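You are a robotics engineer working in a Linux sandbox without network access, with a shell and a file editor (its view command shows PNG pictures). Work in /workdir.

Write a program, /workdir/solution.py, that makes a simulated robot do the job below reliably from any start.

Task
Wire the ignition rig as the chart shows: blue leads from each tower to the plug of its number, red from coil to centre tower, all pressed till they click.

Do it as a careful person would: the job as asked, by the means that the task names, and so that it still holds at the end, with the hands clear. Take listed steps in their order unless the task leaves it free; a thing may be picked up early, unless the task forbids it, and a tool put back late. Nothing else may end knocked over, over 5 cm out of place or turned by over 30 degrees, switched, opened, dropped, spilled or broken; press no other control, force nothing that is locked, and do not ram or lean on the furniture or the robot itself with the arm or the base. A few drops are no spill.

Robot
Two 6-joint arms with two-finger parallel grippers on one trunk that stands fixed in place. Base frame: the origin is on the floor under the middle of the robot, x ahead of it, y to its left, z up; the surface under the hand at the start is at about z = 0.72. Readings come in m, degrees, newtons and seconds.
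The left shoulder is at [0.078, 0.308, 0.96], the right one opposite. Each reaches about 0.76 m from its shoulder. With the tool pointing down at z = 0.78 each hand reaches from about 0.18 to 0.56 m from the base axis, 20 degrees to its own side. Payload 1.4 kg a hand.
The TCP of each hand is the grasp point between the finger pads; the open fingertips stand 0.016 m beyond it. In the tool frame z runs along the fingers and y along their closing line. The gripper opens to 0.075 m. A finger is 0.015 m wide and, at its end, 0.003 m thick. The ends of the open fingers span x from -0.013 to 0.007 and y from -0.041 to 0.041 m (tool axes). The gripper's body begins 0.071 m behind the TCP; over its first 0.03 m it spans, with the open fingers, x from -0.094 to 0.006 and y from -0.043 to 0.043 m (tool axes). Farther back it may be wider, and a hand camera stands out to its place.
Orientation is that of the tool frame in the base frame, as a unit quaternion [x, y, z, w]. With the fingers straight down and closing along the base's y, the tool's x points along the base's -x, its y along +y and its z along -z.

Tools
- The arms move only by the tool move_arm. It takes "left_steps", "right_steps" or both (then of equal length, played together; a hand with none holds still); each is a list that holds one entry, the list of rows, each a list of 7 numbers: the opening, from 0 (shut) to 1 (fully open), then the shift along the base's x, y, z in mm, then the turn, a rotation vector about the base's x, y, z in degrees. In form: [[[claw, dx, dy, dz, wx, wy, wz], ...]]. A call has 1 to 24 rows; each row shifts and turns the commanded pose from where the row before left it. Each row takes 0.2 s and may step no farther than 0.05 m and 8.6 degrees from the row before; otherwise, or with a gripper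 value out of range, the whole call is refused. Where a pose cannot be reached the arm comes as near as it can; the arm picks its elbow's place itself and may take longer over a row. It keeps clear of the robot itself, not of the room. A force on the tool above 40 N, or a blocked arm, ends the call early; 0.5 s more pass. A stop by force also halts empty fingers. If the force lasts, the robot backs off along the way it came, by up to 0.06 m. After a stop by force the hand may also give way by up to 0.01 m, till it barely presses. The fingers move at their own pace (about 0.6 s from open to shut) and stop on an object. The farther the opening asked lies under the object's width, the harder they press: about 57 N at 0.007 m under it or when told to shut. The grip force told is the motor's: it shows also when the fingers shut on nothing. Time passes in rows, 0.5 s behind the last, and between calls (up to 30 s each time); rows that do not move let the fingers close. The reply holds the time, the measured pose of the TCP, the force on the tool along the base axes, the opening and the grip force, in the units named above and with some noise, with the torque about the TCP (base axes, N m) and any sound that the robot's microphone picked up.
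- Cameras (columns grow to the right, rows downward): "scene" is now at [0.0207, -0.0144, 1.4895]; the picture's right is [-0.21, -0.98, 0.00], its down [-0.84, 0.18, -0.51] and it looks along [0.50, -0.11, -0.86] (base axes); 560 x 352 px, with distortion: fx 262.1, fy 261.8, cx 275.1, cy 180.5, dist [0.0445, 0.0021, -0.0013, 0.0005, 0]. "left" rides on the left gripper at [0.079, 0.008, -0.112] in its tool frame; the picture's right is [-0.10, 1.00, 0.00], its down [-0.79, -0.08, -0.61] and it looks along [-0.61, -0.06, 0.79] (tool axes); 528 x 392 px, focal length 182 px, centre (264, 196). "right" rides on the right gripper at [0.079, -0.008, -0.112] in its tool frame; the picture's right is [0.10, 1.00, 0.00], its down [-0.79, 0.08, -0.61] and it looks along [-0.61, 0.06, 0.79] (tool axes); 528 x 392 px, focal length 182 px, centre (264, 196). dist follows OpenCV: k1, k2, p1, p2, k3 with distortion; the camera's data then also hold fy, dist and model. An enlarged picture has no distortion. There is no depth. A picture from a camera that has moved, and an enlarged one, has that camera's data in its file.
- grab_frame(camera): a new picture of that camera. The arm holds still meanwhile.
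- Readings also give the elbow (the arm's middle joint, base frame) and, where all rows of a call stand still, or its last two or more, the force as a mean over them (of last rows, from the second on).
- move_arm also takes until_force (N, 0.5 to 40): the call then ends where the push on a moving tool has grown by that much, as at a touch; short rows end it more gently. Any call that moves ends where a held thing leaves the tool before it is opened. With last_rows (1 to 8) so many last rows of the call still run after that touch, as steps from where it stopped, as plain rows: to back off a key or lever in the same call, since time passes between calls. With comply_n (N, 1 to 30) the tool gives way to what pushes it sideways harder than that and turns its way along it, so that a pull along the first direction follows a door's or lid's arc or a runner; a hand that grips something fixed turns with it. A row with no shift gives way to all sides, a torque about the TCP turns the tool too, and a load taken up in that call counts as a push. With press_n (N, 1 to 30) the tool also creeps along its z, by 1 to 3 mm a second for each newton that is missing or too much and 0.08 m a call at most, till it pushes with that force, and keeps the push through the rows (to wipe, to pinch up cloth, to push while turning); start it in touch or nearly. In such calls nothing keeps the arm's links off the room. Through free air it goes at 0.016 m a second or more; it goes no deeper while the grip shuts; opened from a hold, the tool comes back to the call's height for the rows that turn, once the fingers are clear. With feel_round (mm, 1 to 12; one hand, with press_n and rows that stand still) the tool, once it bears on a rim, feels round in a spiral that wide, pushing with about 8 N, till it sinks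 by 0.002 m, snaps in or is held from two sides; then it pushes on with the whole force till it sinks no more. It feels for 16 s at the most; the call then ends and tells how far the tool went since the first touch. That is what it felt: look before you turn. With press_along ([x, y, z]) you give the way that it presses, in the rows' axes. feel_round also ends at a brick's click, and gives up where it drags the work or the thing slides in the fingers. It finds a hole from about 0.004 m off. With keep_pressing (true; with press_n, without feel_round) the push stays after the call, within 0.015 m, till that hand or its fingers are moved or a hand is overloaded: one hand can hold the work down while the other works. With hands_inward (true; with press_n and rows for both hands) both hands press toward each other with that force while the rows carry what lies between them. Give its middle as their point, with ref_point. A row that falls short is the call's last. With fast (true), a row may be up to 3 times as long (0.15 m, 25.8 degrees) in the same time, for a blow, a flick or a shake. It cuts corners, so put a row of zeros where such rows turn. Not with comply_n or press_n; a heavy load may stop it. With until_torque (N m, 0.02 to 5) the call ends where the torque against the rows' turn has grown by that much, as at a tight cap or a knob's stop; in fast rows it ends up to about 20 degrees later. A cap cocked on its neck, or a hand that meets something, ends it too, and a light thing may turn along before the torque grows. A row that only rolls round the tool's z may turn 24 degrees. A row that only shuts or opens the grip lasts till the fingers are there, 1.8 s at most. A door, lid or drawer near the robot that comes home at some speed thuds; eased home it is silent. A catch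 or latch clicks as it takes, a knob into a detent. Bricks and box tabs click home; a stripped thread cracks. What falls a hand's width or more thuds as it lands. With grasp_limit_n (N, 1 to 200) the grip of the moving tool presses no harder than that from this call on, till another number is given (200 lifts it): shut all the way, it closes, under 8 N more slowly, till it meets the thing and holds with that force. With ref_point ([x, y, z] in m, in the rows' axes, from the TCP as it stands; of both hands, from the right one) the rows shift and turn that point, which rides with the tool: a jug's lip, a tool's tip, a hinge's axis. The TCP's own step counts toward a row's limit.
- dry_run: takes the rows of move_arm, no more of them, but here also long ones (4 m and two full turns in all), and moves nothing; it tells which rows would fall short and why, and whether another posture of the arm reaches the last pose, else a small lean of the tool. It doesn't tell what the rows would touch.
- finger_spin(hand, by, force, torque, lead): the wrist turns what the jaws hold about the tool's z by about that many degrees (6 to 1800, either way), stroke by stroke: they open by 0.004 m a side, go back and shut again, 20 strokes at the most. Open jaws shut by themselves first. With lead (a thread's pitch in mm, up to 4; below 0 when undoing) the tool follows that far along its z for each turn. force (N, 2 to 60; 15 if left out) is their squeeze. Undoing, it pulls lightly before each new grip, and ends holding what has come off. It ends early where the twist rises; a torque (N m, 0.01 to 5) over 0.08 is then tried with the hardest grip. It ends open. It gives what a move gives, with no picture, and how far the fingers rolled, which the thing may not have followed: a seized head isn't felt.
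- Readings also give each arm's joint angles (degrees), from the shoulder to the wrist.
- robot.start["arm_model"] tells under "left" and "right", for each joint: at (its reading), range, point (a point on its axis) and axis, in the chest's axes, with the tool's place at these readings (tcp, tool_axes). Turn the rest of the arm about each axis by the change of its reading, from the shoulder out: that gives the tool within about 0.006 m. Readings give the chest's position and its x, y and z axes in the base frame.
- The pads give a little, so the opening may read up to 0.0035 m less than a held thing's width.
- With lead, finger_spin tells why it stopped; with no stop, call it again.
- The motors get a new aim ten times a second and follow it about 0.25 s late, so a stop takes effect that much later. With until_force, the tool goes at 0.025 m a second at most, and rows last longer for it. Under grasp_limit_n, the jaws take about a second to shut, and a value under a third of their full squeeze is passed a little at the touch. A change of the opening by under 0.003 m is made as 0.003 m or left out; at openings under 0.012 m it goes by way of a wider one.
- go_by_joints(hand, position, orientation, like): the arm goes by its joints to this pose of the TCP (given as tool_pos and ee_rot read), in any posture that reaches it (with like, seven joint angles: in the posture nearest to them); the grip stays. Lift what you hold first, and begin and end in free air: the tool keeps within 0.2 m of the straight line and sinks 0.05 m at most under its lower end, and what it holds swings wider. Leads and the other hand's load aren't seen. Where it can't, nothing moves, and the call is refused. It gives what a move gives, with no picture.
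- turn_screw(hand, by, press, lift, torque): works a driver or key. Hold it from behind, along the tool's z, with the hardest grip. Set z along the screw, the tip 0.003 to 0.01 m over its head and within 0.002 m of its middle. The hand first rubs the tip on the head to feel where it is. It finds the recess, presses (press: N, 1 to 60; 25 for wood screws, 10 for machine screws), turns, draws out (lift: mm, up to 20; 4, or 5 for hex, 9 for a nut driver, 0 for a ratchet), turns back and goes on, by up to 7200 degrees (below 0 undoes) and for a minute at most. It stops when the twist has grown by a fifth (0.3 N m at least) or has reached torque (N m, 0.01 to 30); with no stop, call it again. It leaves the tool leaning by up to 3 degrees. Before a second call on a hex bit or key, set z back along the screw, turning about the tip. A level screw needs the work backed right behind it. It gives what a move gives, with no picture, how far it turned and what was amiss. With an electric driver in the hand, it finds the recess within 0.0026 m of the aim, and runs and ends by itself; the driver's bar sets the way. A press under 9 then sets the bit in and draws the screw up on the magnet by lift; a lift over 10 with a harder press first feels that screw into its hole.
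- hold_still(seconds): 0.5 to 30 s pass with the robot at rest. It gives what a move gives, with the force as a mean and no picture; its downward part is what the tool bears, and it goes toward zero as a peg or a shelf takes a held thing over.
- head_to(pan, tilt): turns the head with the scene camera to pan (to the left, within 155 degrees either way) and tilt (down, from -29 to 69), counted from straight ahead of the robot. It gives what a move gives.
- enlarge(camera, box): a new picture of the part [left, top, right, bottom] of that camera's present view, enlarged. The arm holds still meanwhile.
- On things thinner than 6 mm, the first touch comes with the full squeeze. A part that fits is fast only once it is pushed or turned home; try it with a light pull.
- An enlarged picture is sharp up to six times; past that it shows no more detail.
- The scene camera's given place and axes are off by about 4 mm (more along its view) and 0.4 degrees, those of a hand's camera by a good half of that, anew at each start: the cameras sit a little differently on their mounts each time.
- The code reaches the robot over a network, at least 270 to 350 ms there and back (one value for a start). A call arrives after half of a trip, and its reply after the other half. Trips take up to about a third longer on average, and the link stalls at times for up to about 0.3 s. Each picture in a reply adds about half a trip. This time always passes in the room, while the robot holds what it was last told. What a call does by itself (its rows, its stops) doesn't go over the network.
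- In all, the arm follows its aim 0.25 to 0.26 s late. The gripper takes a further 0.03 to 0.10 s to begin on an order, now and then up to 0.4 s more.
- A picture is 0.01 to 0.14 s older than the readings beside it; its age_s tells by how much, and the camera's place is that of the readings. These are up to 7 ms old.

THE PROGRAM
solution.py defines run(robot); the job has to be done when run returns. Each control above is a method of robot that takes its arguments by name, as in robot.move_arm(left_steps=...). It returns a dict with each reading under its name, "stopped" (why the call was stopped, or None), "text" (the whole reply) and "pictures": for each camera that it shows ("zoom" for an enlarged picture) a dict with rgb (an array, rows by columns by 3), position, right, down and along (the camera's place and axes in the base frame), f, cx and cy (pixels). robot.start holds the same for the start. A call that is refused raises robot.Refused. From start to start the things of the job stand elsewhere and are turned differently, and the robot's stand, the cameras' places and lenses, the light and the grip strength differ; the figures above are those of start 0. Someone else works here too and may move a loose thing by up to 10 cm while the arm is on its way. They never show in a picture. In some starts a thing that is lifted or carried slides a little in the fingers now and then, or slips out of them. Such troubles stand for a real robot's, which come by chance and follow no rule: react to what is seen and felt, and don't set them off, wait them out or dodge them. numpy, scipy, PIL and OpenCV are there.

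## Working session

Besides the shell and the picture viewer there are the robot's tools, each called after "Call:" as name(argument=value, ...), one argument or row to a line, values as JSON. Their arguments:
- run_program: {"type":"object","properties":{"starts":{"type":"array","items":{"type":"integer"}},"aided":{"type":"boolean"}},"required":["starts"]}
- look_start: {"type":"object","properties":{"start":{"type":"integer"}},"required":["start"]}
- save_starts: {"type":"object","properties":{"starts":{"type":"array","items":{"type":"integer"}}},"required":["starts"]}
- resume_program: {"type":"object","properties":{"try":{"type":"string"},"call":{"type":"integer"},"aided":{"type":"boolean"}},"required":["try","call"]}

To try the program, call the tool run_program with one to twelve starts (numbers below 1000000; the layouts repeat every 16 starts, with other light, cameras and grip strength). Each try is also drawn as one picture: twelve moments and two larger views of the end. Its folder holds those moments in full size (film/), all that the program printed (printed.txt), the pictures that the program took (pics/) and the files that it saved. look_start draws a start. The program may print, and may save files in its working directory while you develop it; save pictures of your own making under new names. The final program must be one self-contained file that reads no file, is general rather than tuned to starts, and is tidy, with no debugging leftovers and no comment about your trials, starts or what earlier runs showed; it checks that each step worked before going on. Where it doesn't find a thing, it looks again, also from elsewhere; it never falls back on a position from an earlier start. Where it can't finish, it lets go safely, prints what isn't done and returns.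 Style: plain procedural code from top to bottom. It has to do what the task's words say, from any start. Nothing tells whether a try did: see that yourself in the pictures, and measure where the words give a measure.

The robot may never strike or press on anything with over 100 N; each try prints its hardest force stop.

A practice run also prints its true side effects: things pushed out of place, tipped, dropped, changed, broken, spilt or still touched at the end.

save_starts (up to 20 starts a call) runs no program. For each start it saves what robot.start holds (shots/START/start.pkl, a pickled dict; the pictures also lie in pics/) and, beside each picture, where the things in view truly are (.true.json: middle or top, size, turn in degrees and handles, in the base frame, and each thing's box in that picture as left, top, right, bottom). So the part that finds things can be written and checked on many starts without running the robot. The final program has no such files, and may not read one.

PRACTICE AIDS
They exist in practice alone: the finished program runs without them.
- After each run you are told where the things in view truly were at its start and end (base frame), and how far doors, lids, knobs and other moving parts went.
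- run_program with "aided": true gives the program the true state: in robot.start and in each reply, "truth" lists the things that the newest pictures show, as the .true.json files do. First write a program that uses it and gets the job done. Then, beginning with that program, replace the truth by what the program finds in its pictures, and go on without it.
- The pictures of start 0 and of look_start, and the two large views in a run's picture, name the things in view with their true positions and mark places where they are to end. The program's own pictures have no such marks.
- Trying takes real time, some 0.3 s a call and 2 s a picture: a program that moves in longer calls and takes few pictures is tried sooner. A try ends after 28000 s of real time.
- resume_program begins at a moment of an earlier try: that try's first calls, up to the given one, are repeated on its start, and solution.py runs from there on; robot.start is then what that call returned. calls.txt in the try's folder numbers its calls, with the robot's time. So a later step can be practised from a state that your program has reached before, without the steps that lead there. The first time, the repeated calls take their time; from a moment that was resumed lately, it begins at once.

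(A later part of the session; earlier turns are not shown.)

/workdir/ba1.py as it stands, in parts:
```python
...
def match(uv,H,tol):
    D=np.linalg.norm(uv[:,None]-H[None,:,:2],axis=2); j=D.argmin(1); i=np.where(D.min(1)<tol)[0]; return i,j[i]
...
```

Call:
run_program(
  starts=[60,61,62,63,64,65,66,67,68,69,70,71],
)

```text
start 60: the program ran to its end; ended at 3384 s after 1709 calls; force stops 3, the hardest at 42 N; side effects: none; picture: runs/038_start60/film.png
truly, at the start (base frame, m): blue ignition lead middle [0.437, -0.049, 0.736]; black boot middle [0.279, -0.036, 0.731], turned 101.0 degrees; black boot middle [0.6, -0.038, 0.73], turned 83.0 degrees; blue ignition lead middle [0.569, -0.081, 0.765]; black boot middle [0.579, 0.042, 0.736], turned -14.0 degrees; black boot middle [0.634, -0.125, 0.728], turned -9.0 degrees; blue ignition lead middle [0.571, 0.231, 0.728]; black boot middle [0.413, 0.2, 0.728], turned 12.0 degrees; black boot middle [0.686, 0.204, 0.728], turned 66.0 degrees; blue ignition lead middle [0.499, -0.3, 0.749]; black boot middle [0.451, -0.252, 0.73], turned -89.0 degrees; black boot middle [0.49, -0.395, 0.729], turned -91.0 degrees; blue ignition lead middle [0.554, -0.342, 0.734]; black boot middle [0.438, -0.404, 0.729], turned -124.0 degrees; black boot middle [0.688, -0.376, 0.729], turned -14.0 degrees; blue ignition lead middle [0.555, -0.379, 0.73]
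truly, at the end (base frame, m): blue ignition lead middle [0.362, -0.019, 0.862]; black boot middle [0.384, -0.056, 0.829], turned 43.0 degrees; black boot middle [0.42, 0.033, 0.793], turned 135.0 degrees; blue ignition lead middle [0.509, -0.182, 0.832]; black boot middle [0.464, -0.11, 0.828], turned -160.0 degrees; black boot middle [0.507, -0.199, 0.792], turned -69.0 degrees; blue ignition lead middle [0.442, -0.03, 0.804]; black boot middle [0.468, -0.059, 0.828], turned -78.0 degrees; black boot middle [0.352, 0.031, 0.792], turned -166.0 degrees; blue ignition lead middle [0.481, -0.173, 0.836]; black boot middle [0.393, -0.108, 0.828], turned -142.0 degrees; black boot middle [0.431, -0.199, 0.792], turned -66.0 degrees; blue ignition lead middle [0.494, -0.084, 0.826]; black boot middle [0.428, -0.13, 0.828], turned -146.0 degrees; black boot middle [0.495, 0.033, 0.792], turned 138.0 degrees; blue ignition lead middle [0.451, -0.11, 0.835]
plugged 14 time 3383 calls 1709

start 61: the program ran to its end; ended at 4510 s after 2289 calls; force stops 1, the hardest at 40 N; side effects: blue lead a on the floor; blue lead b on the floor; picture: runs/038_start61/film.png
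truly, at the start (base frame, m): blue ignition lead middle [0.27, 0.013, 0.739]; black boot middle [0.284, -0.043, 0.727], turned 162.0 degrees; black boot middle [0.377, 0.111, 0.738], turned 150.0 degrees; blue ignition lead middle [0.507, 0.117, 0.731]; black boot middle [0.403, 0.059, 0.728], turned -175.0 degrees; black boot middle [0.562, 0.138, 0.729], turned 51.0 degrees; blue ignition lead middle [0.578, 0.131, 0.737]; black boot middle [0.413, 0.141, 0.728], turned 125.0 degrees; black boot middle [0.69, 0.146, 0.728], turned -44.0 degrees; blue ignition lead middle [0.493, -0.317, 0.726]; black boot middle [0.433, -0.385, 0.728], turned 97.0 degrees; black boot middle [0.578, -0.37, 0.728], turned -128.0 degrees; blue ignition lead middle [0.355, -0.248, 0.763]; black boot middle [0.279, -0.129, 0.74], turned 29.0 degrees; black boot middle [0.348, -0.366, 0.736], turned -29.0 degrees; blue ignition lead middle [0.419, -0.407, 0.725]
truly, at the end (base frame, m): blue ignition lead middle [0.428, 0.004, 0.845]; black boot middle [0.387, -0.104, 0.829], turned 17.0 degrees; black boot middle [0.43, -0.007, 0.792], turned -49.0 degrees; blue ignition lead middle [0.434, -0.159, 0.819]; black boot middle [0.431, -0.089, 0.828], turned -82.0 degrees; black boot middle [0.357, -0.253, 0.792], turned -98.0 degrees; blue ignition lead middle [0.407, -0.051, 0.837]; black boot middle [0.465, -0.105, 0.828], turned -36.0 degrees; black boot middle [0.356, -0.016, 0.792], turned -124.0 degrees; blue ignition lead middle [0.541, -0.232, 0.81]; black boot middle [0.506, -0.255, 0.792], turned -121.0 degrees; black boot middle [0.468, -0.155, 0.828], turned -108.0 degrees; blue ignition lead middle [0.261, -0.312, 0.014]; black boot middle [0.39, -0.232, 0.021], turned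 -72.0 degrees; blue ignition lead middle [0.433, -0.212, 0.795]; black boot middle [0.431, -0.254, 0.792], turned -107.0 degrees
plugged 12 time 4509 calls 2289

start 62: the program ran to its end; ended at 4121 s after 2076 calls; force stops 0; side effects: none; picture: runs/038_start62/film.png
truly, at the start (base frame, m): blue ignition lead middle [0.46, 0.132, 0.726]; black boot middle [0.364, 0.116, 0.728], turned 126.0 degrees; black boot middle [0.514, 0.146, 0.728], turned -14.0 degrees; blue ignition lead middle [0.505, 0.169, 0.74]; black boot middle [0.459, 0.083, 0.734], turned 168.0 degrees; black boot middle [0.562, 0.099, 0.745], turned 41.0 degrees; blue ignition lead middle [0.593, 0.04, 0.731]; black boot middle [0.548, 0.044, 0.729], turned -109.0 degrees; black boot middle [0.578, -0.05, 0.728], turned 131.0 degrees; blue ignition lead middle [0.386, -0.396, 0.724]; black boot middle [0.52, -0.406, 0.728], turned -131.0 degrees; black boot middle [0.297, -0.342, 0.741], turned 34.0 degrees; blue ignition lead middle [0.567, -0.273, 0.749]; black boot middle [0.495, -0.25, 0.73], turned -91.0 degrees; black boot middle [0.657, -0.393, 0.729], turned -53.0 degrees; blue ignition lead middle [0.506, -0.285, 0.737]
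truly, at the end (base frame, m): blue ignition lead middle [0.398, 0.007, 0.842]; black boot middle [0.306, 0.041, 0.793], turned -64.0 degrees; black boot middle [0.418, -0.062, 0.828], turned -94.0 degrees; blue ignition lead middle [0.37, 0.016, 0.852]; black boot middle [0.381, 0.034, 0.792], turned -124.0 degrees; black boot middle [0.336, -0.055, 0.831], turned 24.0 degrees; blue ignition lead middle [0.489, -0.159, 0.789]; black boot middle [0.417, -0.107, 0.828], turned -123.0 degrees; black boot middle [0.456, -0.205, 0.792], turned -114.0 degrees; blue ignition lead middle [0.378, -0.121, 0.826]; black boot middle [0.373, -0.196, 0.792], turned 16.0 degrees; black boot middle [0.332, -0.106, 0.828], turned 112.0 degrees; blue ignition lead middle [0.397, -0.118, 0.834]; black boot middle [0.306, -0.203, 0.793], turned -98.0 degrees; black boot middle [0.381, -0.037, 0.829], turned -64.0 degrees; blue ignition lead middle [0.453, -0.077, 0.831]
plugged 14 time 4121 calls 2076

start 63: the program ran to its end; ended at 4434 s after 2297 calls; force stops 2, the hardest at 81 N; side effects: none; picture: runs/038_start63/film.png
truly, at the start (base frame, m): blue ignition lead middle [0.517, 0.076, 0.746]; black boot middle [0.405, 0.088, 0.729], turned 171.0 degrees; black boot middle [0.583, 0.037, 0.73], turned 34.0 degrees; blue ignition lead middle [0.663, 0.126, 0.742]; black boot middle [0.513, 0.085, 0.732], turned 105.0 degrees; black boot middle [0.719, 0.183, 0.727], turned -43.0 degrees; blue ignition lead middle [0.535, 0.234, 0.724]; black boot middle [0.404, 0.203, 0.728], turned 90.0 degrees; black boot middle [0.682, 0.204, 0.727], turned 79.0 degrees; blue ignition lead middle [0.299, -0.248, 0.742]; black boot middle [0.294, -0.126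, 0.732], turned -157.0 degrees; black boot middle [0.356, -0.353, 0.738], turned -160.0 degrees; blue ignition lead middle [0.543, -0.286, 0.735]; black boot middle [0.419, -0.314, 0.728], turned 93.0 degrees; black boot middle [0.665, -0.251, 0.73], turned 74.0 degrees; blue ignition lead middle [0.498, -0.38, 0.73]
truly, at the end (base frame, m): blue ignition lead middle [0.352, -0.009, 0.799]; black boot middle [0.418, 0.035, 0.792], turned 114.0 degrees; black boot middle [0.384, -0.056, 0.829], turned 41.0 degrees; blue ignition lead middle [0.472, 0.024, 0.807]; black boot middle [0.357, 0.038, 0.792], turned -92.0 degrees; black boot middle [0.463, -0.054, 0.828], turned -12.0 degrees; blue ignition lead middle [0.501, -0.08, 0.834]; black boot middle [0.43, -0.128, 0.829], turned -126.0 degrees; black boot middle [0.504, 0.033, 0.793], turned -141.0 degrees; blue ignition lead middle [0.49, -0.182, 0.813]; black boot middle [0.467, -0.108, 0.828], turned -137.0 degrees; black boot middle [0.5, -0.195, 0.792], turned -3.0 degrees; blue ignition lead middle [0.358, -0.117, 0.837]; black boot middle [0.422, -0.034, 0.828], turned 25.0 degrees; black boot middle [0.344, -0.201, 0.792], turned 79.0 degrees; blue ignition lead middle [0.407, -0.12, 0.829]
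plugged 14 time 4433 calls 2297

start 64: the program ran to its end; ended at 4500 s after 2452 calls; force stops 21, the hardest at 64 N; side effects: red lead b is still touched; picture: runs/038_start64/film.png
truly, at the start (base frame, m): blue ignition lead middle [0.459, 0.083, 0.751]; black boot middle [0.393, 0.079, 0.731], turned -73.0 degrees; black boot middle [0.549, 0.088, 0.727], turned -96.0 degrees; blue ignition lead middle [0.484, 0.154, 0.73]; black boot middle [0.384, 0.166, 0.728], turned 104.0 degrees; black boot middle [0.573, 0.143, 0.728], turned 17.0 degrees; blue ignition lead middle [0.533, 0.12, 0.747]; black boot middle [0.404, 0.13, 0.738], turned -51.0 degrees; black boot middle [0.674, 0.146, 0.73], turned 87.0 degrees; blue ignition lead middle [0.564, -0.359, 0.736]; black boot middle [0.403, -0.362, 0.728], turned -56.0 degrees; black boot middle [0.687, -0.31, 0.728], turned 87.0 degrees; blue ignition lead middle [0.527, -0.369, 0.736]; black boot middle [0.468, -0.448, 0.729], turned -61.0 degrees; black boot middle [0.587, -0.297, 0.729], turned 138.0 degrees; blue ignition lead middle [0.534, -0.38, 0.732]
truly, at the end (base frame, m): blue ignition lead middle [0.389, -0.217, 0.798]; black boot middle [0.383, -0.157, 0.828], turned 126.0 degrees; black boot middle [0.421, -0.247, 0.792], turned 37.0 degrees; blue ignition lead middle [0.464, -0.195, 0.789]; black boot middle [0.5, -0.245, 0.793], turned 2.0 degrees; black boot middle [0.468, -0.153, 0.828], turned -89.0 degrees; blue ignition lead middle [0.354, -0.065, 0.779]; black boot middle [0.421, -0.017, 0.792], turned 146.0 degrees; black boot middle [0.384, -0.107, 0.829], turned 47.0 degrees; blue ignition lead middle [0.449, -0.089, 0.874]; black boot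 middle [0.497, -0.018, 0.797], turned 147.0 degrees; black boot middle [0.431, -0.173, 0.829], turned -80.0 degrees; blue ignition lead middle [0.336, -0.145, 0.827]; black boot middle [0.42, -0.085, 0.828], turned 45.0 degrees; black boot middle [0.344, -0.249, 0.792], turned 71.0 degrees; blue ignition lead middle [0.395, -0.027, 0.855]
plugged 12 time 4500 calls 2452

start 65: the program ran to its end; ended at 3690 s after 1803 calls; force stops 1, the hardest at 44 N; side effects: none; picture: runs/038_start65/film.png
truly, at the start (base frame, m): blue ignition lead middle [0.426, 0.066, 0.738]; black boot middle [0.273, 0.055, 0.746], turned -90.0 degrees; black boot middle [0.579, 0.055, 0.746], turned 90.0 degrees; blue ignition lead middle [0.515, 0.145, 0.74]; black boot middle [0.364, 0.112, 0.728], turned -160.0 degrees; black boot middle [0.633, 0.112, 0.728], turned 65.0 degrees; blue ignition lead middle [0.483, 0.061, 0.731]; black boot middle [0.387, 0.044, 0.729], turned -121.0 degrees; black boot middle [0.53, 0.014, 0.73], turned 45.0 degrees; blue ignition lead middle [0.496, -0.284, 0.725]; black boot middle [0.353, -0.352, 0.728], turned 9.0 degrees; black boot middle [0.601, -0.253, 0.728], turned -84.0 degrees; blue ignition lead middle [0.427, -0.456, 0.734]; black boot middle [0.309, -0.43, 0.728], turned -61.0 degrees; black boot middle [0.503, -0.376, 0.727], turned -62.0 degrees; blue ignition lead middle [0.395, -0.35, 0.729]
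truly, at the end (base frame, m): blue ignition lead middle [0.412, -0.252, 0.794]; black boot middle [0.343, -0.158, 0.828], turned -140.0 degrees; black boot middle [0.379, -0.257, 0.792], turned -137.0 degrees; blue ignition lead middle [0.429, -0.131, 0.84]; black boot middle [0.377, -0.18, 0.829], turned -166.0 degrees; black boot middle [0.453, -0.018, 0.792], turned -157.0 degrees; blue ignition lead middle [0.385, -0.174, 0.818]; black boot middle [0.307, -0.25, 0.792], turned -78.0 degrees; black boot middle [0.381, -0.088, 0.829], turned -71.0 degrees; blue ignition lead middle [0.289, -0.054, 0.824]; black boot middle [0.369, -0.009, 0.792], turned 60.0 degrees; black boot middle [0.332, -0.113, 0.828], turned 107.0 degrees; blue ignition lead middle [0.403, -0.056, 0.832]; black boot middle [0.418, -0.112, 0.828], turned -96.0 degrees; black boot middle [0.304, -0.006, 0.792], turned -32.0 degrees; blue ignition lead middle [0.512, -0.21, 0.827]
plugged 14 time 3689 calls 1803

start 66: the program ran to its end; ended at 4507 s after 2178 calls; force stops 10, the hardest at 50 N; side effects: blue lead a on the floor; blue lead b on the floor; picture: runs/038_start66/film.png
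truly, at the start (base frame, m): blue ignition lead middle [0.44, 0.124, 0.744]; black boot middle [0.4, 0.114, 0.728], turned -177.0 degrees; black boot middle [0.554, 0.135, 0.728], turned -127.0 degrees; blue ignition lead middle [0.586, 0.158, 0.744]; black boot middle [0.423, 0.156, 0.74], turned -79.0 degrees; black boot middle [0.714, 0.188, 0.729], turned 78.0 degrees; blue ignition lead middle [0.505, 0.244, 0.726]; black boot middle [0.399, 0.197, 0.728], turned 132.0 degrees; black boot middle [0.65, 0.249, 0.728], turned -87.0 degrees; blue ignition lead middle [0.497, -0.323, 0.74]; black boot middle [0.402, -0.3, 0.728], turned 23.0 degrees; black boot middle [0.553, -0.288, 0.727], turned -62.0 degrees; blue ignition lead middle [0.399, -0.328, 0.74]; black boot middle [0.342, -0.38, 0.728], turned 135.0 degrees; black boot middle [0.536, -0.32, 0.728], turned 149.0 degrees; blue ignition lead middle [0.391, -0.339, 0.727]
truly, at the end (base frame, m): blue ignition lead middle [0.4, -0.214, 0.788]; black boot middle [0.43, -0.207, 0.792], turned -139.0 degrees; black boot middle [0.387, -0.11, 0.828], turned 166.0 degrees; blue ignition lead middle [0.461, -0.03, 0.781]; black boot middle [0.356, 0.035, 0.793], turned -112.0 degrees; black boot middle [0.468, -0.059, 0.828], turned -72.0 degrees; blue ignition lead middle [0.255, -0.295, 0.04]; black boot middle [0.374, -0.305, 0.017], turned 29.0 degrees; blue ignition lead middle [0.46, -0.086, 0.837]; black boot middle [0.499, 0.032, 0.793], turned 167.0 degrees; black boot middle [0.431, -0.128, 0.829], turned -123.0 degrees; blue ignition lead middle [0.454, -0.125, 0.822]; black boot middle [0.357, -0.202, 0.793], turned -94.0 degrees; black boot middle [0.432, -0.04, 0.828], turned -87.0 degrees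; blue ignition lead middle [0.505, -0.174, 0.777]; black boot middle [0.458, -0.109, 0.828], turned 155.0 degrees
plugged 12 time 4507 calls 2178

start 67: the program ran to its end; ended at 4503 s after 2306 calls; force stops 14, the hardest at 46 N; side effects: blue lead b is still touched; picture: runs/038_start67/film.png
truly, at the start (base frame, m): blue ignition lead middle [0.494, 0.113, 0.735]; black boot middle [0.358, 0.077, 0.728], turned -146.0 degrees; black boot middle [0.63, 0.076, 0.74], turned 24.0 degrees; blue ignition lead middle [0.407, 0.159, 0.735]; black boot middle [0.32, 0.146, 0.728], turned 58.0 degrees; black boot middle [0.507, 0.142, 0.728], turned 76.0 degrees; blue ignition lead middle [0.624, 0.065, 0.733]; black boot middle [0.586, -0.01, 0.727], turned 163.0 degrees; black boot middle [0.687, 0.193, 0.728], turned -89.0 degrees; blue ignition lead middle [0.452, -0.287, 0.727]; black boot middle [0.374, -0.286, 0.74], turned 90.0 degrees; black boot middle [0.546, -0.244, 0.729], turned -26.0 degrees; blue ignition lead middle [0.375, -0.345, 0.742]; black boot middle [0.312, -0.446, 0.729], turned 169.0 degrees; black boot middle [0.5, -0.321, 0.728], turned 164.0 degrees; blue ignition lead middle [0.302, -0.437, 0.733]
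truly, at the end (base frame, m): blue ignition lead middle [0.417, -0.058, 0.793]; black boot middle [0.306, -0.014, 0.793], turned -111.0 degrees; black boot middle [0.418, -0.11, 0.828], turned -84.0 degrees; blue ignition lead middle [0.344, -0.172, 0.867]; black boot middle [0.303, -0.246, 0.793], turned -30.0 degrees; black boot middle [0.378, -0.096, 0.831], turned -160.0 degrees; blue ignition lead middle [0.366, -0.215, 0.855]; black boot middle [0.332, -0.154, 0.828], turned 100.0 degrees; black boot middle [0.381, -0.256, 0.793], turned -120.0 degrees; blue ignition lead middle [0.465, -0.204, 0.814]; black boot middle [0.453, -0.246, 0.794], turned -26.0 degrees; black boot middle [0.418, -0.151, 0.829], turned -72.0 degrees; blue ignition lead middle [0.31, -0.028, 0.806]; black boot middle [0.336, -0.105, 0.828], turned 26.0 degrees; black boot middle [0.368, -0.015, 0.792], turned 117.0 degrees; blue ignition lead middle [0.474, -0.024, 1.182]
plugged 10 time 4502 calls 2306

start 68: the program ran to its end; ended at 4360 s after 2213 calls; force stops 2, the hardest at 44 N; side effects: none; picture: runs/038_start68/film.png
truly, at the start (base frame, m): blue ignition lead middle [0.286, 0.362, 0.736]; black boot middle [0.238, 0.328, 0.728], turned 99.0 degrees; black boot middle [0.324, 0.452, 0.728], turned -143.0 degrees; blue ignition lead middle [0.456, 0.395, 0.752]; black boot middle [0.347, 0.394, 0.728], turned 42.0 degrees; black boot middle [0.442, 0.382, 0.732], turned 32.0 degrees; blue ignition lead middle [0.256, 0.479, 0.727]; black boot middle [0.19, 0.334, 0.73], turned -44.0 degrees; black boot middle [0.316, 0.621, 0.735], turned -23.0 degrees; blue ignition lead middle [0.613, 0.167, 0.725]; black boot middle [0.53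, 0.028, 0.729], turned 121.0 degrees; black boot middle [0.65, 0.277, 0.728], turned -23.0 degrees; blue ignition lead middle [0.581, 0.093, 0.726]; black boot middle [0.551, -0.015, 0.728], turned -168.0 degrees; black boot middle [0.617, 0.225, 0.729], turned -120.0 degrees; blue ignition lead middle [0.675, 0.017, 0.718]
truly, at the end (base frame, m): blue ignition lead middle [0.429, 0.128, 0.832]; black boot middle [0.484, 0.118, 0.792], turned -127.0 degrees; black boot middle [0.382, 0.16, 0.828], turned 167.0 degrees; blue ignition lead middle [0.508, 0.183, 0.803]; black boot middle [0.439, 0.213, 0.828], turned -136.0 degrees; black boot middle [0.533, 0.182, 0.792], turned -8.0 degrees; blue ignition lead middle [0.306, 0.253, 0.833]; black boot middle [0.347, 0.194, 0.828], turned 113.0 degrees; black boot middle [0.302, 0.294, 0.793], turned 74.0 degrees; blue ignition lead middle [0.428, 0.244, 0.834]; black boot middle [0.43, 0.176, 0.829], turned -99.0 degrees; black boot middle [0.366, 0.34, 0.794], turned -148.0 degrees; blue ignition lead middle [0.41, 0.167, 0.828]; black boot middle [0.432, 0.072, 0.793], turned -66.0 degrees; black boot middle [0.368, 0.243, 0.828], turned -34.0 degrees; blue ignition lead middle [0.374, 0.295, 0.818]
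plugged 14 time 4359 calls 2213

start 69: the program ran to its end; ended at 4504 s after 2414 calls; force stops 0; side effects: none; picture: runs/038_start69/film.png
truly, at the start (base frame, m): blue ignition lead middle [0.487, 0.116, 0.731]; black boot middle [0.4, 0.11, 0.731], turned -59.0 degrees; black boot middle [0.563, 0.138, 0.727], turned -66.0 degrees; blue ignition lead middle [0.442, 0.215, 0.738]; black boot middle [0.399, 0.155, 0.728], turned 167.0 degrees; black boot middle [0.55, 0.188, 0.728], turned 103.0 degrees; blue ignition lead middle [0.552, 0.24, 0.724]; black boot middle [0.384, 0.237, 0.728], turned -38.0 degrees; black boot middle [0.686, 0.276, 0.727], turned -101.0 degrees; blue ignition lead middle [0.601, -0.274, 0.725]; black boot middle [0.592, -0.146, 0.728], turned -18.0 degrees; black boot middle [0.612, -0.396, 0.728], turned 173.0 degrees; blue ignition lead middle [0.485, -0.301, 0.731]; black boot middle [0.39, -0.261, 0.73], turned 135.0 degrees; black boot middle [0.632, -0.307, 0.746], turned 92.0 degrees; blue ignition lead middle [0.454, -0.296, 0.731]
truly, at the end (base frame, m): blue ignition lead middle [0.37, 0.021, 0.813]; black boot middle [0.43, 0.034, 0.792], turned -129.0 degrees; black boot middle [0.383, -0.056, 0.828], turned 51.0 degrees; blue ignition lead middle [0.461, -0.026, 0.802]; black boot middle [0.468, -0.063, 0.828], turned -106.0 degrees; black boot middle [0.357, 0.039, 0.793], turned -83.0 degrees; blue ignition lead middle [0.439, -0.132, 0.84]; black boot middle [0.432, -0.04, 0.828], turned -83.0 degrees; black boot middle [0.356, -0.204, 0.793], turned -108.0 degrees; blue ignition lead middle [0.453, -0.052, 0.828]; black boot middle [0.503, 0.032, 0.792], turned -155.0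 degrees; black boot middle [0.428, -0.13, 0.829], turned -155.0 degrees; blue ignition lead middle [0.522, -0.136, 0.781]; black boot middle [0.468, -0.105, 0.828], turned -105.0 degrees; black boot middle [0.507, -0.203, 0.792], turned -100.0 degrees; blue ignition lead middle [0.369, -0.135, 0.796]
plugged 11 time 4504 calls 2414

start 70: the program ran to its end; ended at 4502 s after 2296 calls; force stops 0; side effects: half moon tipped; red lead a is still touched; picture: runs/038_start70/film.png
truly, at the start (base frame, m): blue ignition lead middle [0.558, 0.054, 0.73]; black boot middle [0.455, 0.026, 0.728], turned 131.0 degrees; black boot middle [0.602, 0.051, 0.728], turned 89.0 degrees; blue ignition lead middle [0.64, 0.103, 0.739]; black boot middle [0.486, 0.076, 0.732], turned -65.0 degrees; black boot middle [0.758, 0.175, 0.73], turned 123.0 degrees; blue ignition lead middle [0.585, 0.104, 0.735]; black boot middle [0.451, 0.101, 0.728], turned 90.0 degrees; black boot middle [0.728, 0.09, 0.729], turned 14.0 degrees; blue ignition lead middle [0.539, -0.439, 0.742]; black boot middle [0.484, -0.443, 0.727], turned -142.0 degrees; black boot middle [0.604, -0.384, 0.727], turned -38.0 degrees; blue ignition lead middle [0.626, -0.376, 0.739]; black boot middle [0.466, -0.393, 0.728], turned -28.0 degrees; black boot middle [0.734, -0.384, 0.728], turned 56.0 degrees; blue ignition lead middle [0.649, -0.441, 0.732]
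truly, at the end (base frame, m): blue ignition lead middle [0.44, -0.082, 0.795]; black boot middle [0.511, -0.154, 0.828], turned 0.0 degrees; black boot middle [0.403, -0.056, 0.792], turned -24.0 degrees; blue ignition lead middle [0.397, -0.119, 0.781]; black boot middle [0.47, -0.067, 0.793], turned 131.0 degrees; black boot middle [0.435, -0.156, 0.828], turned 38.0 degrees; blue ignition lead middle [0.399, -0.277, 0.796]; black boot middle [0.473, -0.309, 0.792], turned 162.0 degrees; black boot middle [0.432, -0.206, 0.828], turned 117.0 degrees; blue ignition lead middle [0.477, -0.211, 0.819]; black boot middle [0.48, -0.137, 0.829], turned -58.0 degrees; black boot middle [0.407, -0.302, 0.792], turned -90.0 degrees; blue ignition lead middle [0.567, -0.289, 0.855]; black boot middle [0.518, -0.204, 0.828], turned -100.0 degrees; black boot middle [0.556, -0.306, 0.792], turned -124.0 degrees; blue ignition lead middle [0.553, -0.149, 0.845]
plugged 12 time 4501 calls 2296

start 71: the program ran to its end; ended at 4501 s after 2123 calls; force stops 4, the hardest at 46 N; side effects: blue lead b is still touched; picture: runs/038_start71/film.png
truly, at the start (base frame, m): blue ignition lead middle [0.576, 0.05, 0.737]; black boot middle [0.46, 0.062, 0.728], turned 83.0 degrees; black boot middle [0.615, 0.093, 0.727], turned -31.0 degrees; blue ignition lead middle [0.625, 0.091, 0.736]; black boot middle [0.462, 0.102, 0.728], turned -63.0 degrees; black boot middle [0.736, 0.104, 0.73], turned 161.0 degrees; blue ignition lead middle [0.614, 0.15, 0.744]; black boot middle [0.453, 0.158, 0.74], turned -82.0 degrees; black boot middle [0.724, 0.173, 0.73], turned 100.0 degrees; blue ignition lead middle [0.56, -0.311, 0.725]; black boot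 middle [0.441, -0.352, 0.728], turned 100.0 degrees; black boot middle [0.702, -0.269, 0.728], turned -129.0 degrees; blue ignition lead middle [0.441, -0.382, 0.748]; black boot middle [0.293, -0.322, 0.72], turned 121.0 degrees; black boot middle [0.549, -0.442, 0.737], turned 114.0 degrees; blue ignition lead middle [0.616, -0.386, 0.736]
truly, at the end (base frame, m): blue ignition lead middle [0.448, -0.159, 0.831]; black boot middle [0.432, -0.151, 0.828], turned 79.0 degrees; black boot middle [0.47, -0.247, 0.792], turned 44.0 degrees; blue ignition lead middle [0.365, 0.038, 1.217]; black boot middle [0.327, 0.097, 1.132], turned -126.0 degrees; black boot middle [0.409, 0.014, 1.254], turned -129.0 degrees; blue ignition lead middle [0.411, -0.094, 0.782]; black boot middle [0.47, -0.017, 0.792], turned 138.0 degrees; black boot middle [0.433, -0.107, 0.829], turned 57.0 degrees; blue ignition lead middle [0.46, -0.149, 0.825]; black boot middle [0.399, -0.246, 0.793], turned 4.0 degrees; black boot middle [0.48, -0.085, 0.828], turned -44.0 degrees; blue ignition lead middle [0.581, -0.237, 0.849]; black boot middle [0.518, -0.154, 0.828], turned -94.0 degrees; black boot middle [0.556, -0.253, 0.792], turned -102.0 degrees; blue ignition lead middle [0.501, -0.066, 0.853]
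plugged 10 time 4500 calls 2123
```

```bash
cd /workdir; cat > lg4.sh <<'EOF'
#!/bin/bash
# per-job durations and event counts
r=$1; shift
for s in "$@"; do python3 - $r $s <<'PY'
import re,sys
r,s=sys.argv[1:]; out=[]; t0=None; ev={}
keys={'tang':'take tangled','way':'take in the way','nogrip':'take no grip','lost':'take lost|\] lost','none':r'pick \[.*None','EF':'ENTER False','COV':'COVERED','rg':r'\] regrip ','STOP':'STOP(?!.*changed)','pop':'heard.*pop','thud':'thud','sw':'SWIVEL','EMPTY':'EMPTY','FAIL':'JOB FAILED','CRASH':'CRASH','sf':'seat failed','pull':'pull 0 '}
def flush(t):
    if t0 is not None: out.append('%s@%d:%ds'%(name,n0,t-t0)+''.join(' %s%s'%(k,v if v>1 else '') for k,v in ev.items()))
for l in open(f'/workdir/runs/{r}_start{s}/log.txt'):
    m=re.match(r'\[(\d+) (\d+)s',l)
    if not m: continue
    n,t=map(int,m.groups())
    if '] JOB (' in l: flush(t); t0,n0,ev=t,n,{}; name='J'+(l.split('tower ')[1][0] if 'coil' not in l else 'R')
    for k,p in keys.items():
        if re.search(p,l): ev[k]=ev.get(k,0)+1
flush(t); print('==',s,' | '.join(out))
PY
done
EOF
chmod +x lg4.sh; ./lg4.sh 038 $(seq 60 71) 2>/dev/null
```

```text
== 60 J1@63:360s | J2@267:487s STOP5 sf4 rg | J5@515:413s pull | J6@715:502s thud sw | J3@968:337s thud EF pull sf | J4@1149:685s none tang STOP2 sw3 | JR@1503:415s
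== 61 J1@45:1547s thud2 rg6 STOP pull5 sf4 lost pop2 COV2 EF2 tang | J2@851:393s COV EF pull sf | J5@1071:305s | J6@1225:786s nogrip | J3@1556:424s EF pull sf rg | J4@1789:219s none8 FAIL | JR@1890:700s COV EF2 pull3 sf2 rg3 | J4@2288:13s
== 62 J1@49:403s rg | J2@278:616s rg tang | J5@577:286s | J6@735:1239s EF pull sf rg2 way2 STOP3 thud lost2 sw3 | J3@1353:386s | J4@1549:553s tang | JR@1806:504s COV EF pull sf
== 63 J1@52:321s STOP | J2@216:584s rg2 | J5@517:321s | J6@683:478s COV EF pull sf rg sw | J3@942:507s rg sw | J4@1225:1529s none2 thud2 rg4 way2 STOP2 lost sf7 COV3 EF5 pull5 | JR@2021:544s tang rg
== 64 J1@48:1515s COV6 EF6 pull10 sf14 rg6 STOP5 pop sw | J2@1010:344s none STOP | J5@1199:366s | J6@1400:438s rg3 | J3@1640:474s rg | J4@1887:638s none tang COV EF pull sf | JR@2200:603s tang STOP20 pull sf pop
== 65 J1@51:685s way2 | J2@368:447s tang thud | J5@579:518s EF pull sf rg2 | J6@861:403s COV EF pull sf | J3@1061:481s rg STOP | J4@1334:375s | JR@1522:630s rg
== 66 J1@48:1170s tang3 none way thud | J2@554:727s tang2 STOP4 lost | J5@909:766s rg3 EF3 pull3 sf3 | J6@1327:481s tang thud | J3@1568:494s none2 tang STOP6 pop2 thud EMPTY2 | J4@1816:300s | JR@1974:354s | J5@2136:87s lost none
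== 67 J1@49:544s none2 way COV EF pull sf | J2@332:644s EF pull sf2 STOP rg | J5@709:358s STOP | J6@881:512s way2 | J3@1130:750s rg3 thud pull pop sw3 | J4@1559:1567s none12 lost13 STOP14 tang way2
== 68 J1@47:523s STOP2 | J2@297:494s rg sf | J5@562:825s thud EF3 pull5 sf4 STOP rg3 | J6@1054:284s | J3@1208:485s none rg | J4@1488:1272s way2 none3 tang3 lost2 thud rg | JR@2024:341s EF pull sf
== 69 J1@47:598s thud way | J2@331:613s pull2 rg2 EF sf | J5@659:621s rg3 | J6@1004:378s COV EF pull sf | J3@1212:431s none EMPTY | J4@1422:619s none rg | JR@1740:1123s way2 none2 EF12 pull13 sf12 COV3 rg3 pop thud
== 70 J1@49:571s rg2 EF pull sf | J2@364:398s STOP | J5@555:346s | J6@735:332s | J3@896:1832s rg4 pull4 pop2 nogrip EF2 sf2 | J4@1874:418s none rg | JR@2094:468s
== 71 J1@59:425s STOP2 | J2@263:850s tang rg2 sf2 | J5@676:320s | J6@845:642s rg3 STOP | J3@1181:989s nogrip | J4@1642:1113s none2 way2 STOP lost nogrip rg
```

```bash
cd /workdir; wc -l src/*.py; ls; df -h /workdir
```

```text
    80 src/base.py
    66 src/dev_tail.py
    15 src/e1.py
    19 src/e10.py
    33 src/e11.py
    11 src/e12.py
    21 src/e13.py
     2 src/e14.py
    28 src/e15.py
    22 src/e16.py
    82 src/e17.py
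    18 src/e18.py
     7 src/e19.py
    31 src/e2.py
    12 src/e20.py
    13 src/e21.py
    22 src/e3.py
    35 src/e4.py
    33 src/e5.py
    15 src/e6.py
    22 src/e7.py
    51 src/e8.py
    39 src/e9.py
   287 src/p1_head.py
   298 src/p2_cam.py
   263 src/p3_move.py
   234 src/p4_see.py
   230 src/p5_trace.py
   159 src/p6_pick.py
   153 src/p7_plan.py
   445 src/p8_air.py
   336 src/p9_seat.py
   124 src/p9_swing.py
   120 src/p9_tail.py
   213 src/p9_wire.py
  3539 total
ba0.py
ba1.pkl
ba1.py
ba2.pkl
ba2.py
ba3.py
ba4.py
chk.py
col0.py
dev.py
ed.py
ed32.py
ed32b.py
ed33.py
ed34.py
ed35.py
ed36.py
ed37.py
ed38.py
ed39.py
ed40.py
edit1.py
edit2.py
edit3.py
edit4.py
edit5.py
edit6.py
edit7.py
edit8.py
lg.sh
lg2.sh
lg3.sh
lg4.sh
lib.py
mk.sh
mont.py
ortho.py
pics
rig0.npy
runs
shots
solution.py
solution_033.py
src
src_020
src_023
src_026
src_029
src_030
src_031
src_032
src_033
src_034
src_035
src_036
src_038
start0
t1.py
t10.py
t100.py
t101.py
t102.py
t11.py
t12.py
t13.py
t14.py
t15.py
t16.py
t17.py
t18.py
t19.py
t2.py
t20.py
t21.py
t22.py
t23.py
t24.py
t25.py
t26.py
t27.py
t28.py
t29.py
t3.py
t30.py
t31.py
t32.py
t33.py
t34.py
t35.py
t36.py
t37.py
t38.py
t39.py
t4.py
t40.py
t41.py
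t42.py
t43.py
t44.py
t45.py
t46.py
t47.py
t48.py
t49.py
t49_0136.pkl
t49_2457.pkl
t49a.txt
t49b.txt
t5.py
t50.py
t51.py
t52.py
t53.py
t54.py
t55.py
t56.py
t57.py
t58.py
t59.py
t6.pkl
t6.py
t60.py
t61.py
t62.py
t63.py
t64.py
t65.py
t65a.txt
t65b.txt
t66.py
t67.py
t68.py
t69.py
t7.py
t70.py
t71.py
t72.py
t73.py
t74.py
t75.py
t76.py
t77.py
t78.py
t79.py
t8.py
t80.py
t81.py
t82.py
t83.py
t84.py
t85.pkl
t85.py
t86.py
t87.py
t88.py
t89.pkl
t89.py
t9.py
t90.pkl
t90.py
t91.py
t92.py
t93.py
t94.py
t95.py
t96.py
t97.py
t98.py
t99.py
tip0.py
tm.py
v
Filesystem      Size  Used Avail Use% Mounted on
/dev/vda        252G   25G   57G  31% /
```

```bash
cd /workdir; ./lg4.sh 038 60 61 62 63 64 65 66 67 68 69 70 71
```

```text
== 60 J1@63:360s | J2@267:487s STOP5 sf4 rg | J5@515:413s pull | J6@715:502s thud sw | J3@968:337s thud EF pull sf | J4@1149:685s none tang STOP2 sw3 | JR@1503:415s
== 61 J1@45:1547s thud2 rg6 STOP pull5 sf4 lost pop2 COV2 EF2 tang | J2@851:393s COV EF pull sf | J5@1071:305s | J6@1225:786s nogrip | J3@1556:424s EF pull sf rg | J4@1789:219s none8 FAIL | JR@1890:700s COV EF2 pull3 sf2 rg3 | J4@2288:13s
== 62 J1@49:403s rg | J2@278:616s rg tang | J5@577:286s | J6@735:1239s EF pull sf rg2 way2 STOP3 thud lost2 sw3 | J3@1353:386s | J4@1549:553s tang | JR@1806:504s COV EF pull sf
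== 63 J1@52:321s STOP | J2@216:584s rg2 | J5@517:321s | J6@683:478s COV EF pull sf rg sw | J3@942:507s rg sw | J4@1225:1529s none2 thud2 rg4 way2 STOP2 lost sf7 COV3 EF5 pull5 | JR@2021:544s tang rg
== 64 J1@48:1515s COV6 EF6 pull10 sf14 rg6 STOP5 pop sw | J2@1010:344s none STOP | J5@1199:366s | J6@1400:438s rg3 | J3@1640:474s rg | J4@1887:638s none tang COV EF pull sf | JR@2200:603s tang STOP20 pull sf pop
== 65 J1@51:685s way2 | J2@368:447s tang thud | J5@579:518s EF pull sf rg2 | J6@861:403s COV EF pull sf | J3@1061:481s rg STOP | J4@1334:375s | JR@1522:630s rg
== 66 J1@48:1170s tang3 none way thud | J2@554:727s tang2 STOP4 lost | J5@909:766s rg3 EF3 pull3 sf3 | J6@1327:481s tang thud | J3@1568:494s none2 tang STOP6 pop2 thud EMPTY2 | J4@1816:300s | JR@1974:354s | J5@2136:87s lost none
== 67 J1@49:544s none2 way COV EF pull sf | J2@332:644s EF pull sf2 STOP rg | J5@709:358s STOP | J6@881:512s way2 | J3@1130:750s rg3 thud pull pop sw3 | J4@1559:1567s none12 lost13 STOP14 tang way2
== 68 J1@47:523s STOP2 | J2@297:494s rg sf | J5@562:825s thud EF3 pull5 sf4 STOP rg3 | J6@1054:284s | J3@1208:485s none rg | J4@1488:1272s way2 none3 tang3 lost2 thud rg | JR@2024:341s EF pull sf
== 69 J1@47:598s thud way | J2@331:613s pull2 rg2 EF sf | J5@659:621s rg3 | J6@1004:378s COV EF pull sf | J3@1212:431s none EMPTY | J4@1422:619s none rg | JR@1740:1123s way2 none2 EF12 pull13 sf12 COV3 rg3 pop thud
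== 70 J1@49:571s rg2 EF pull sf | J2@364:398s STOP | J5@555:346s | J6@735:332s | J3@896:1832s rg4 pull4 pop2 nogrip EF2 sf2 | J4@1874:418s none rg | JR@2094:468s
== 71 J1@59:425s STOP2 | J2@263:850s tang rg2 sf2 | J5@676:320s | J6@845:642s rg3 STOP | J3@1181:989s nogrip | J4@1642:1113s none2 way2 STOP lost nogrip rg<stdin>:3: SyntaxWarning: invalid escape sequence '\]'
<stdin>:3: SyntaxWarning: invalid escape sequence '\]'
<stdin>:3: SyntaxWarning: invalid escape sequence '\]'
<stdin>:3: SyntaxWarning: invalid escape sequence '\]'
<stdin>:3: SyntaxWarning: invalid escape sequence '\]'
<stdin>:3: SyntaxWarning: invalid escape sequence '\]'
<stdin>:3: SyntaxWarning: invalid escape sequence '\]'
<stdin>:3: SyntaxWarning: invalid escape sequence '\]'
<stdin>:3: SyntaxWarning: invalid escape sequence '\]'
<stdin>:3: SyntaxWarning: invalid escape sequence '\]'
<stdin>:3: SyntaxWarning: invalid escape sequence '\]'
<stdin>:3: SyntaxWarning: invalid escape sequence '\]'
```

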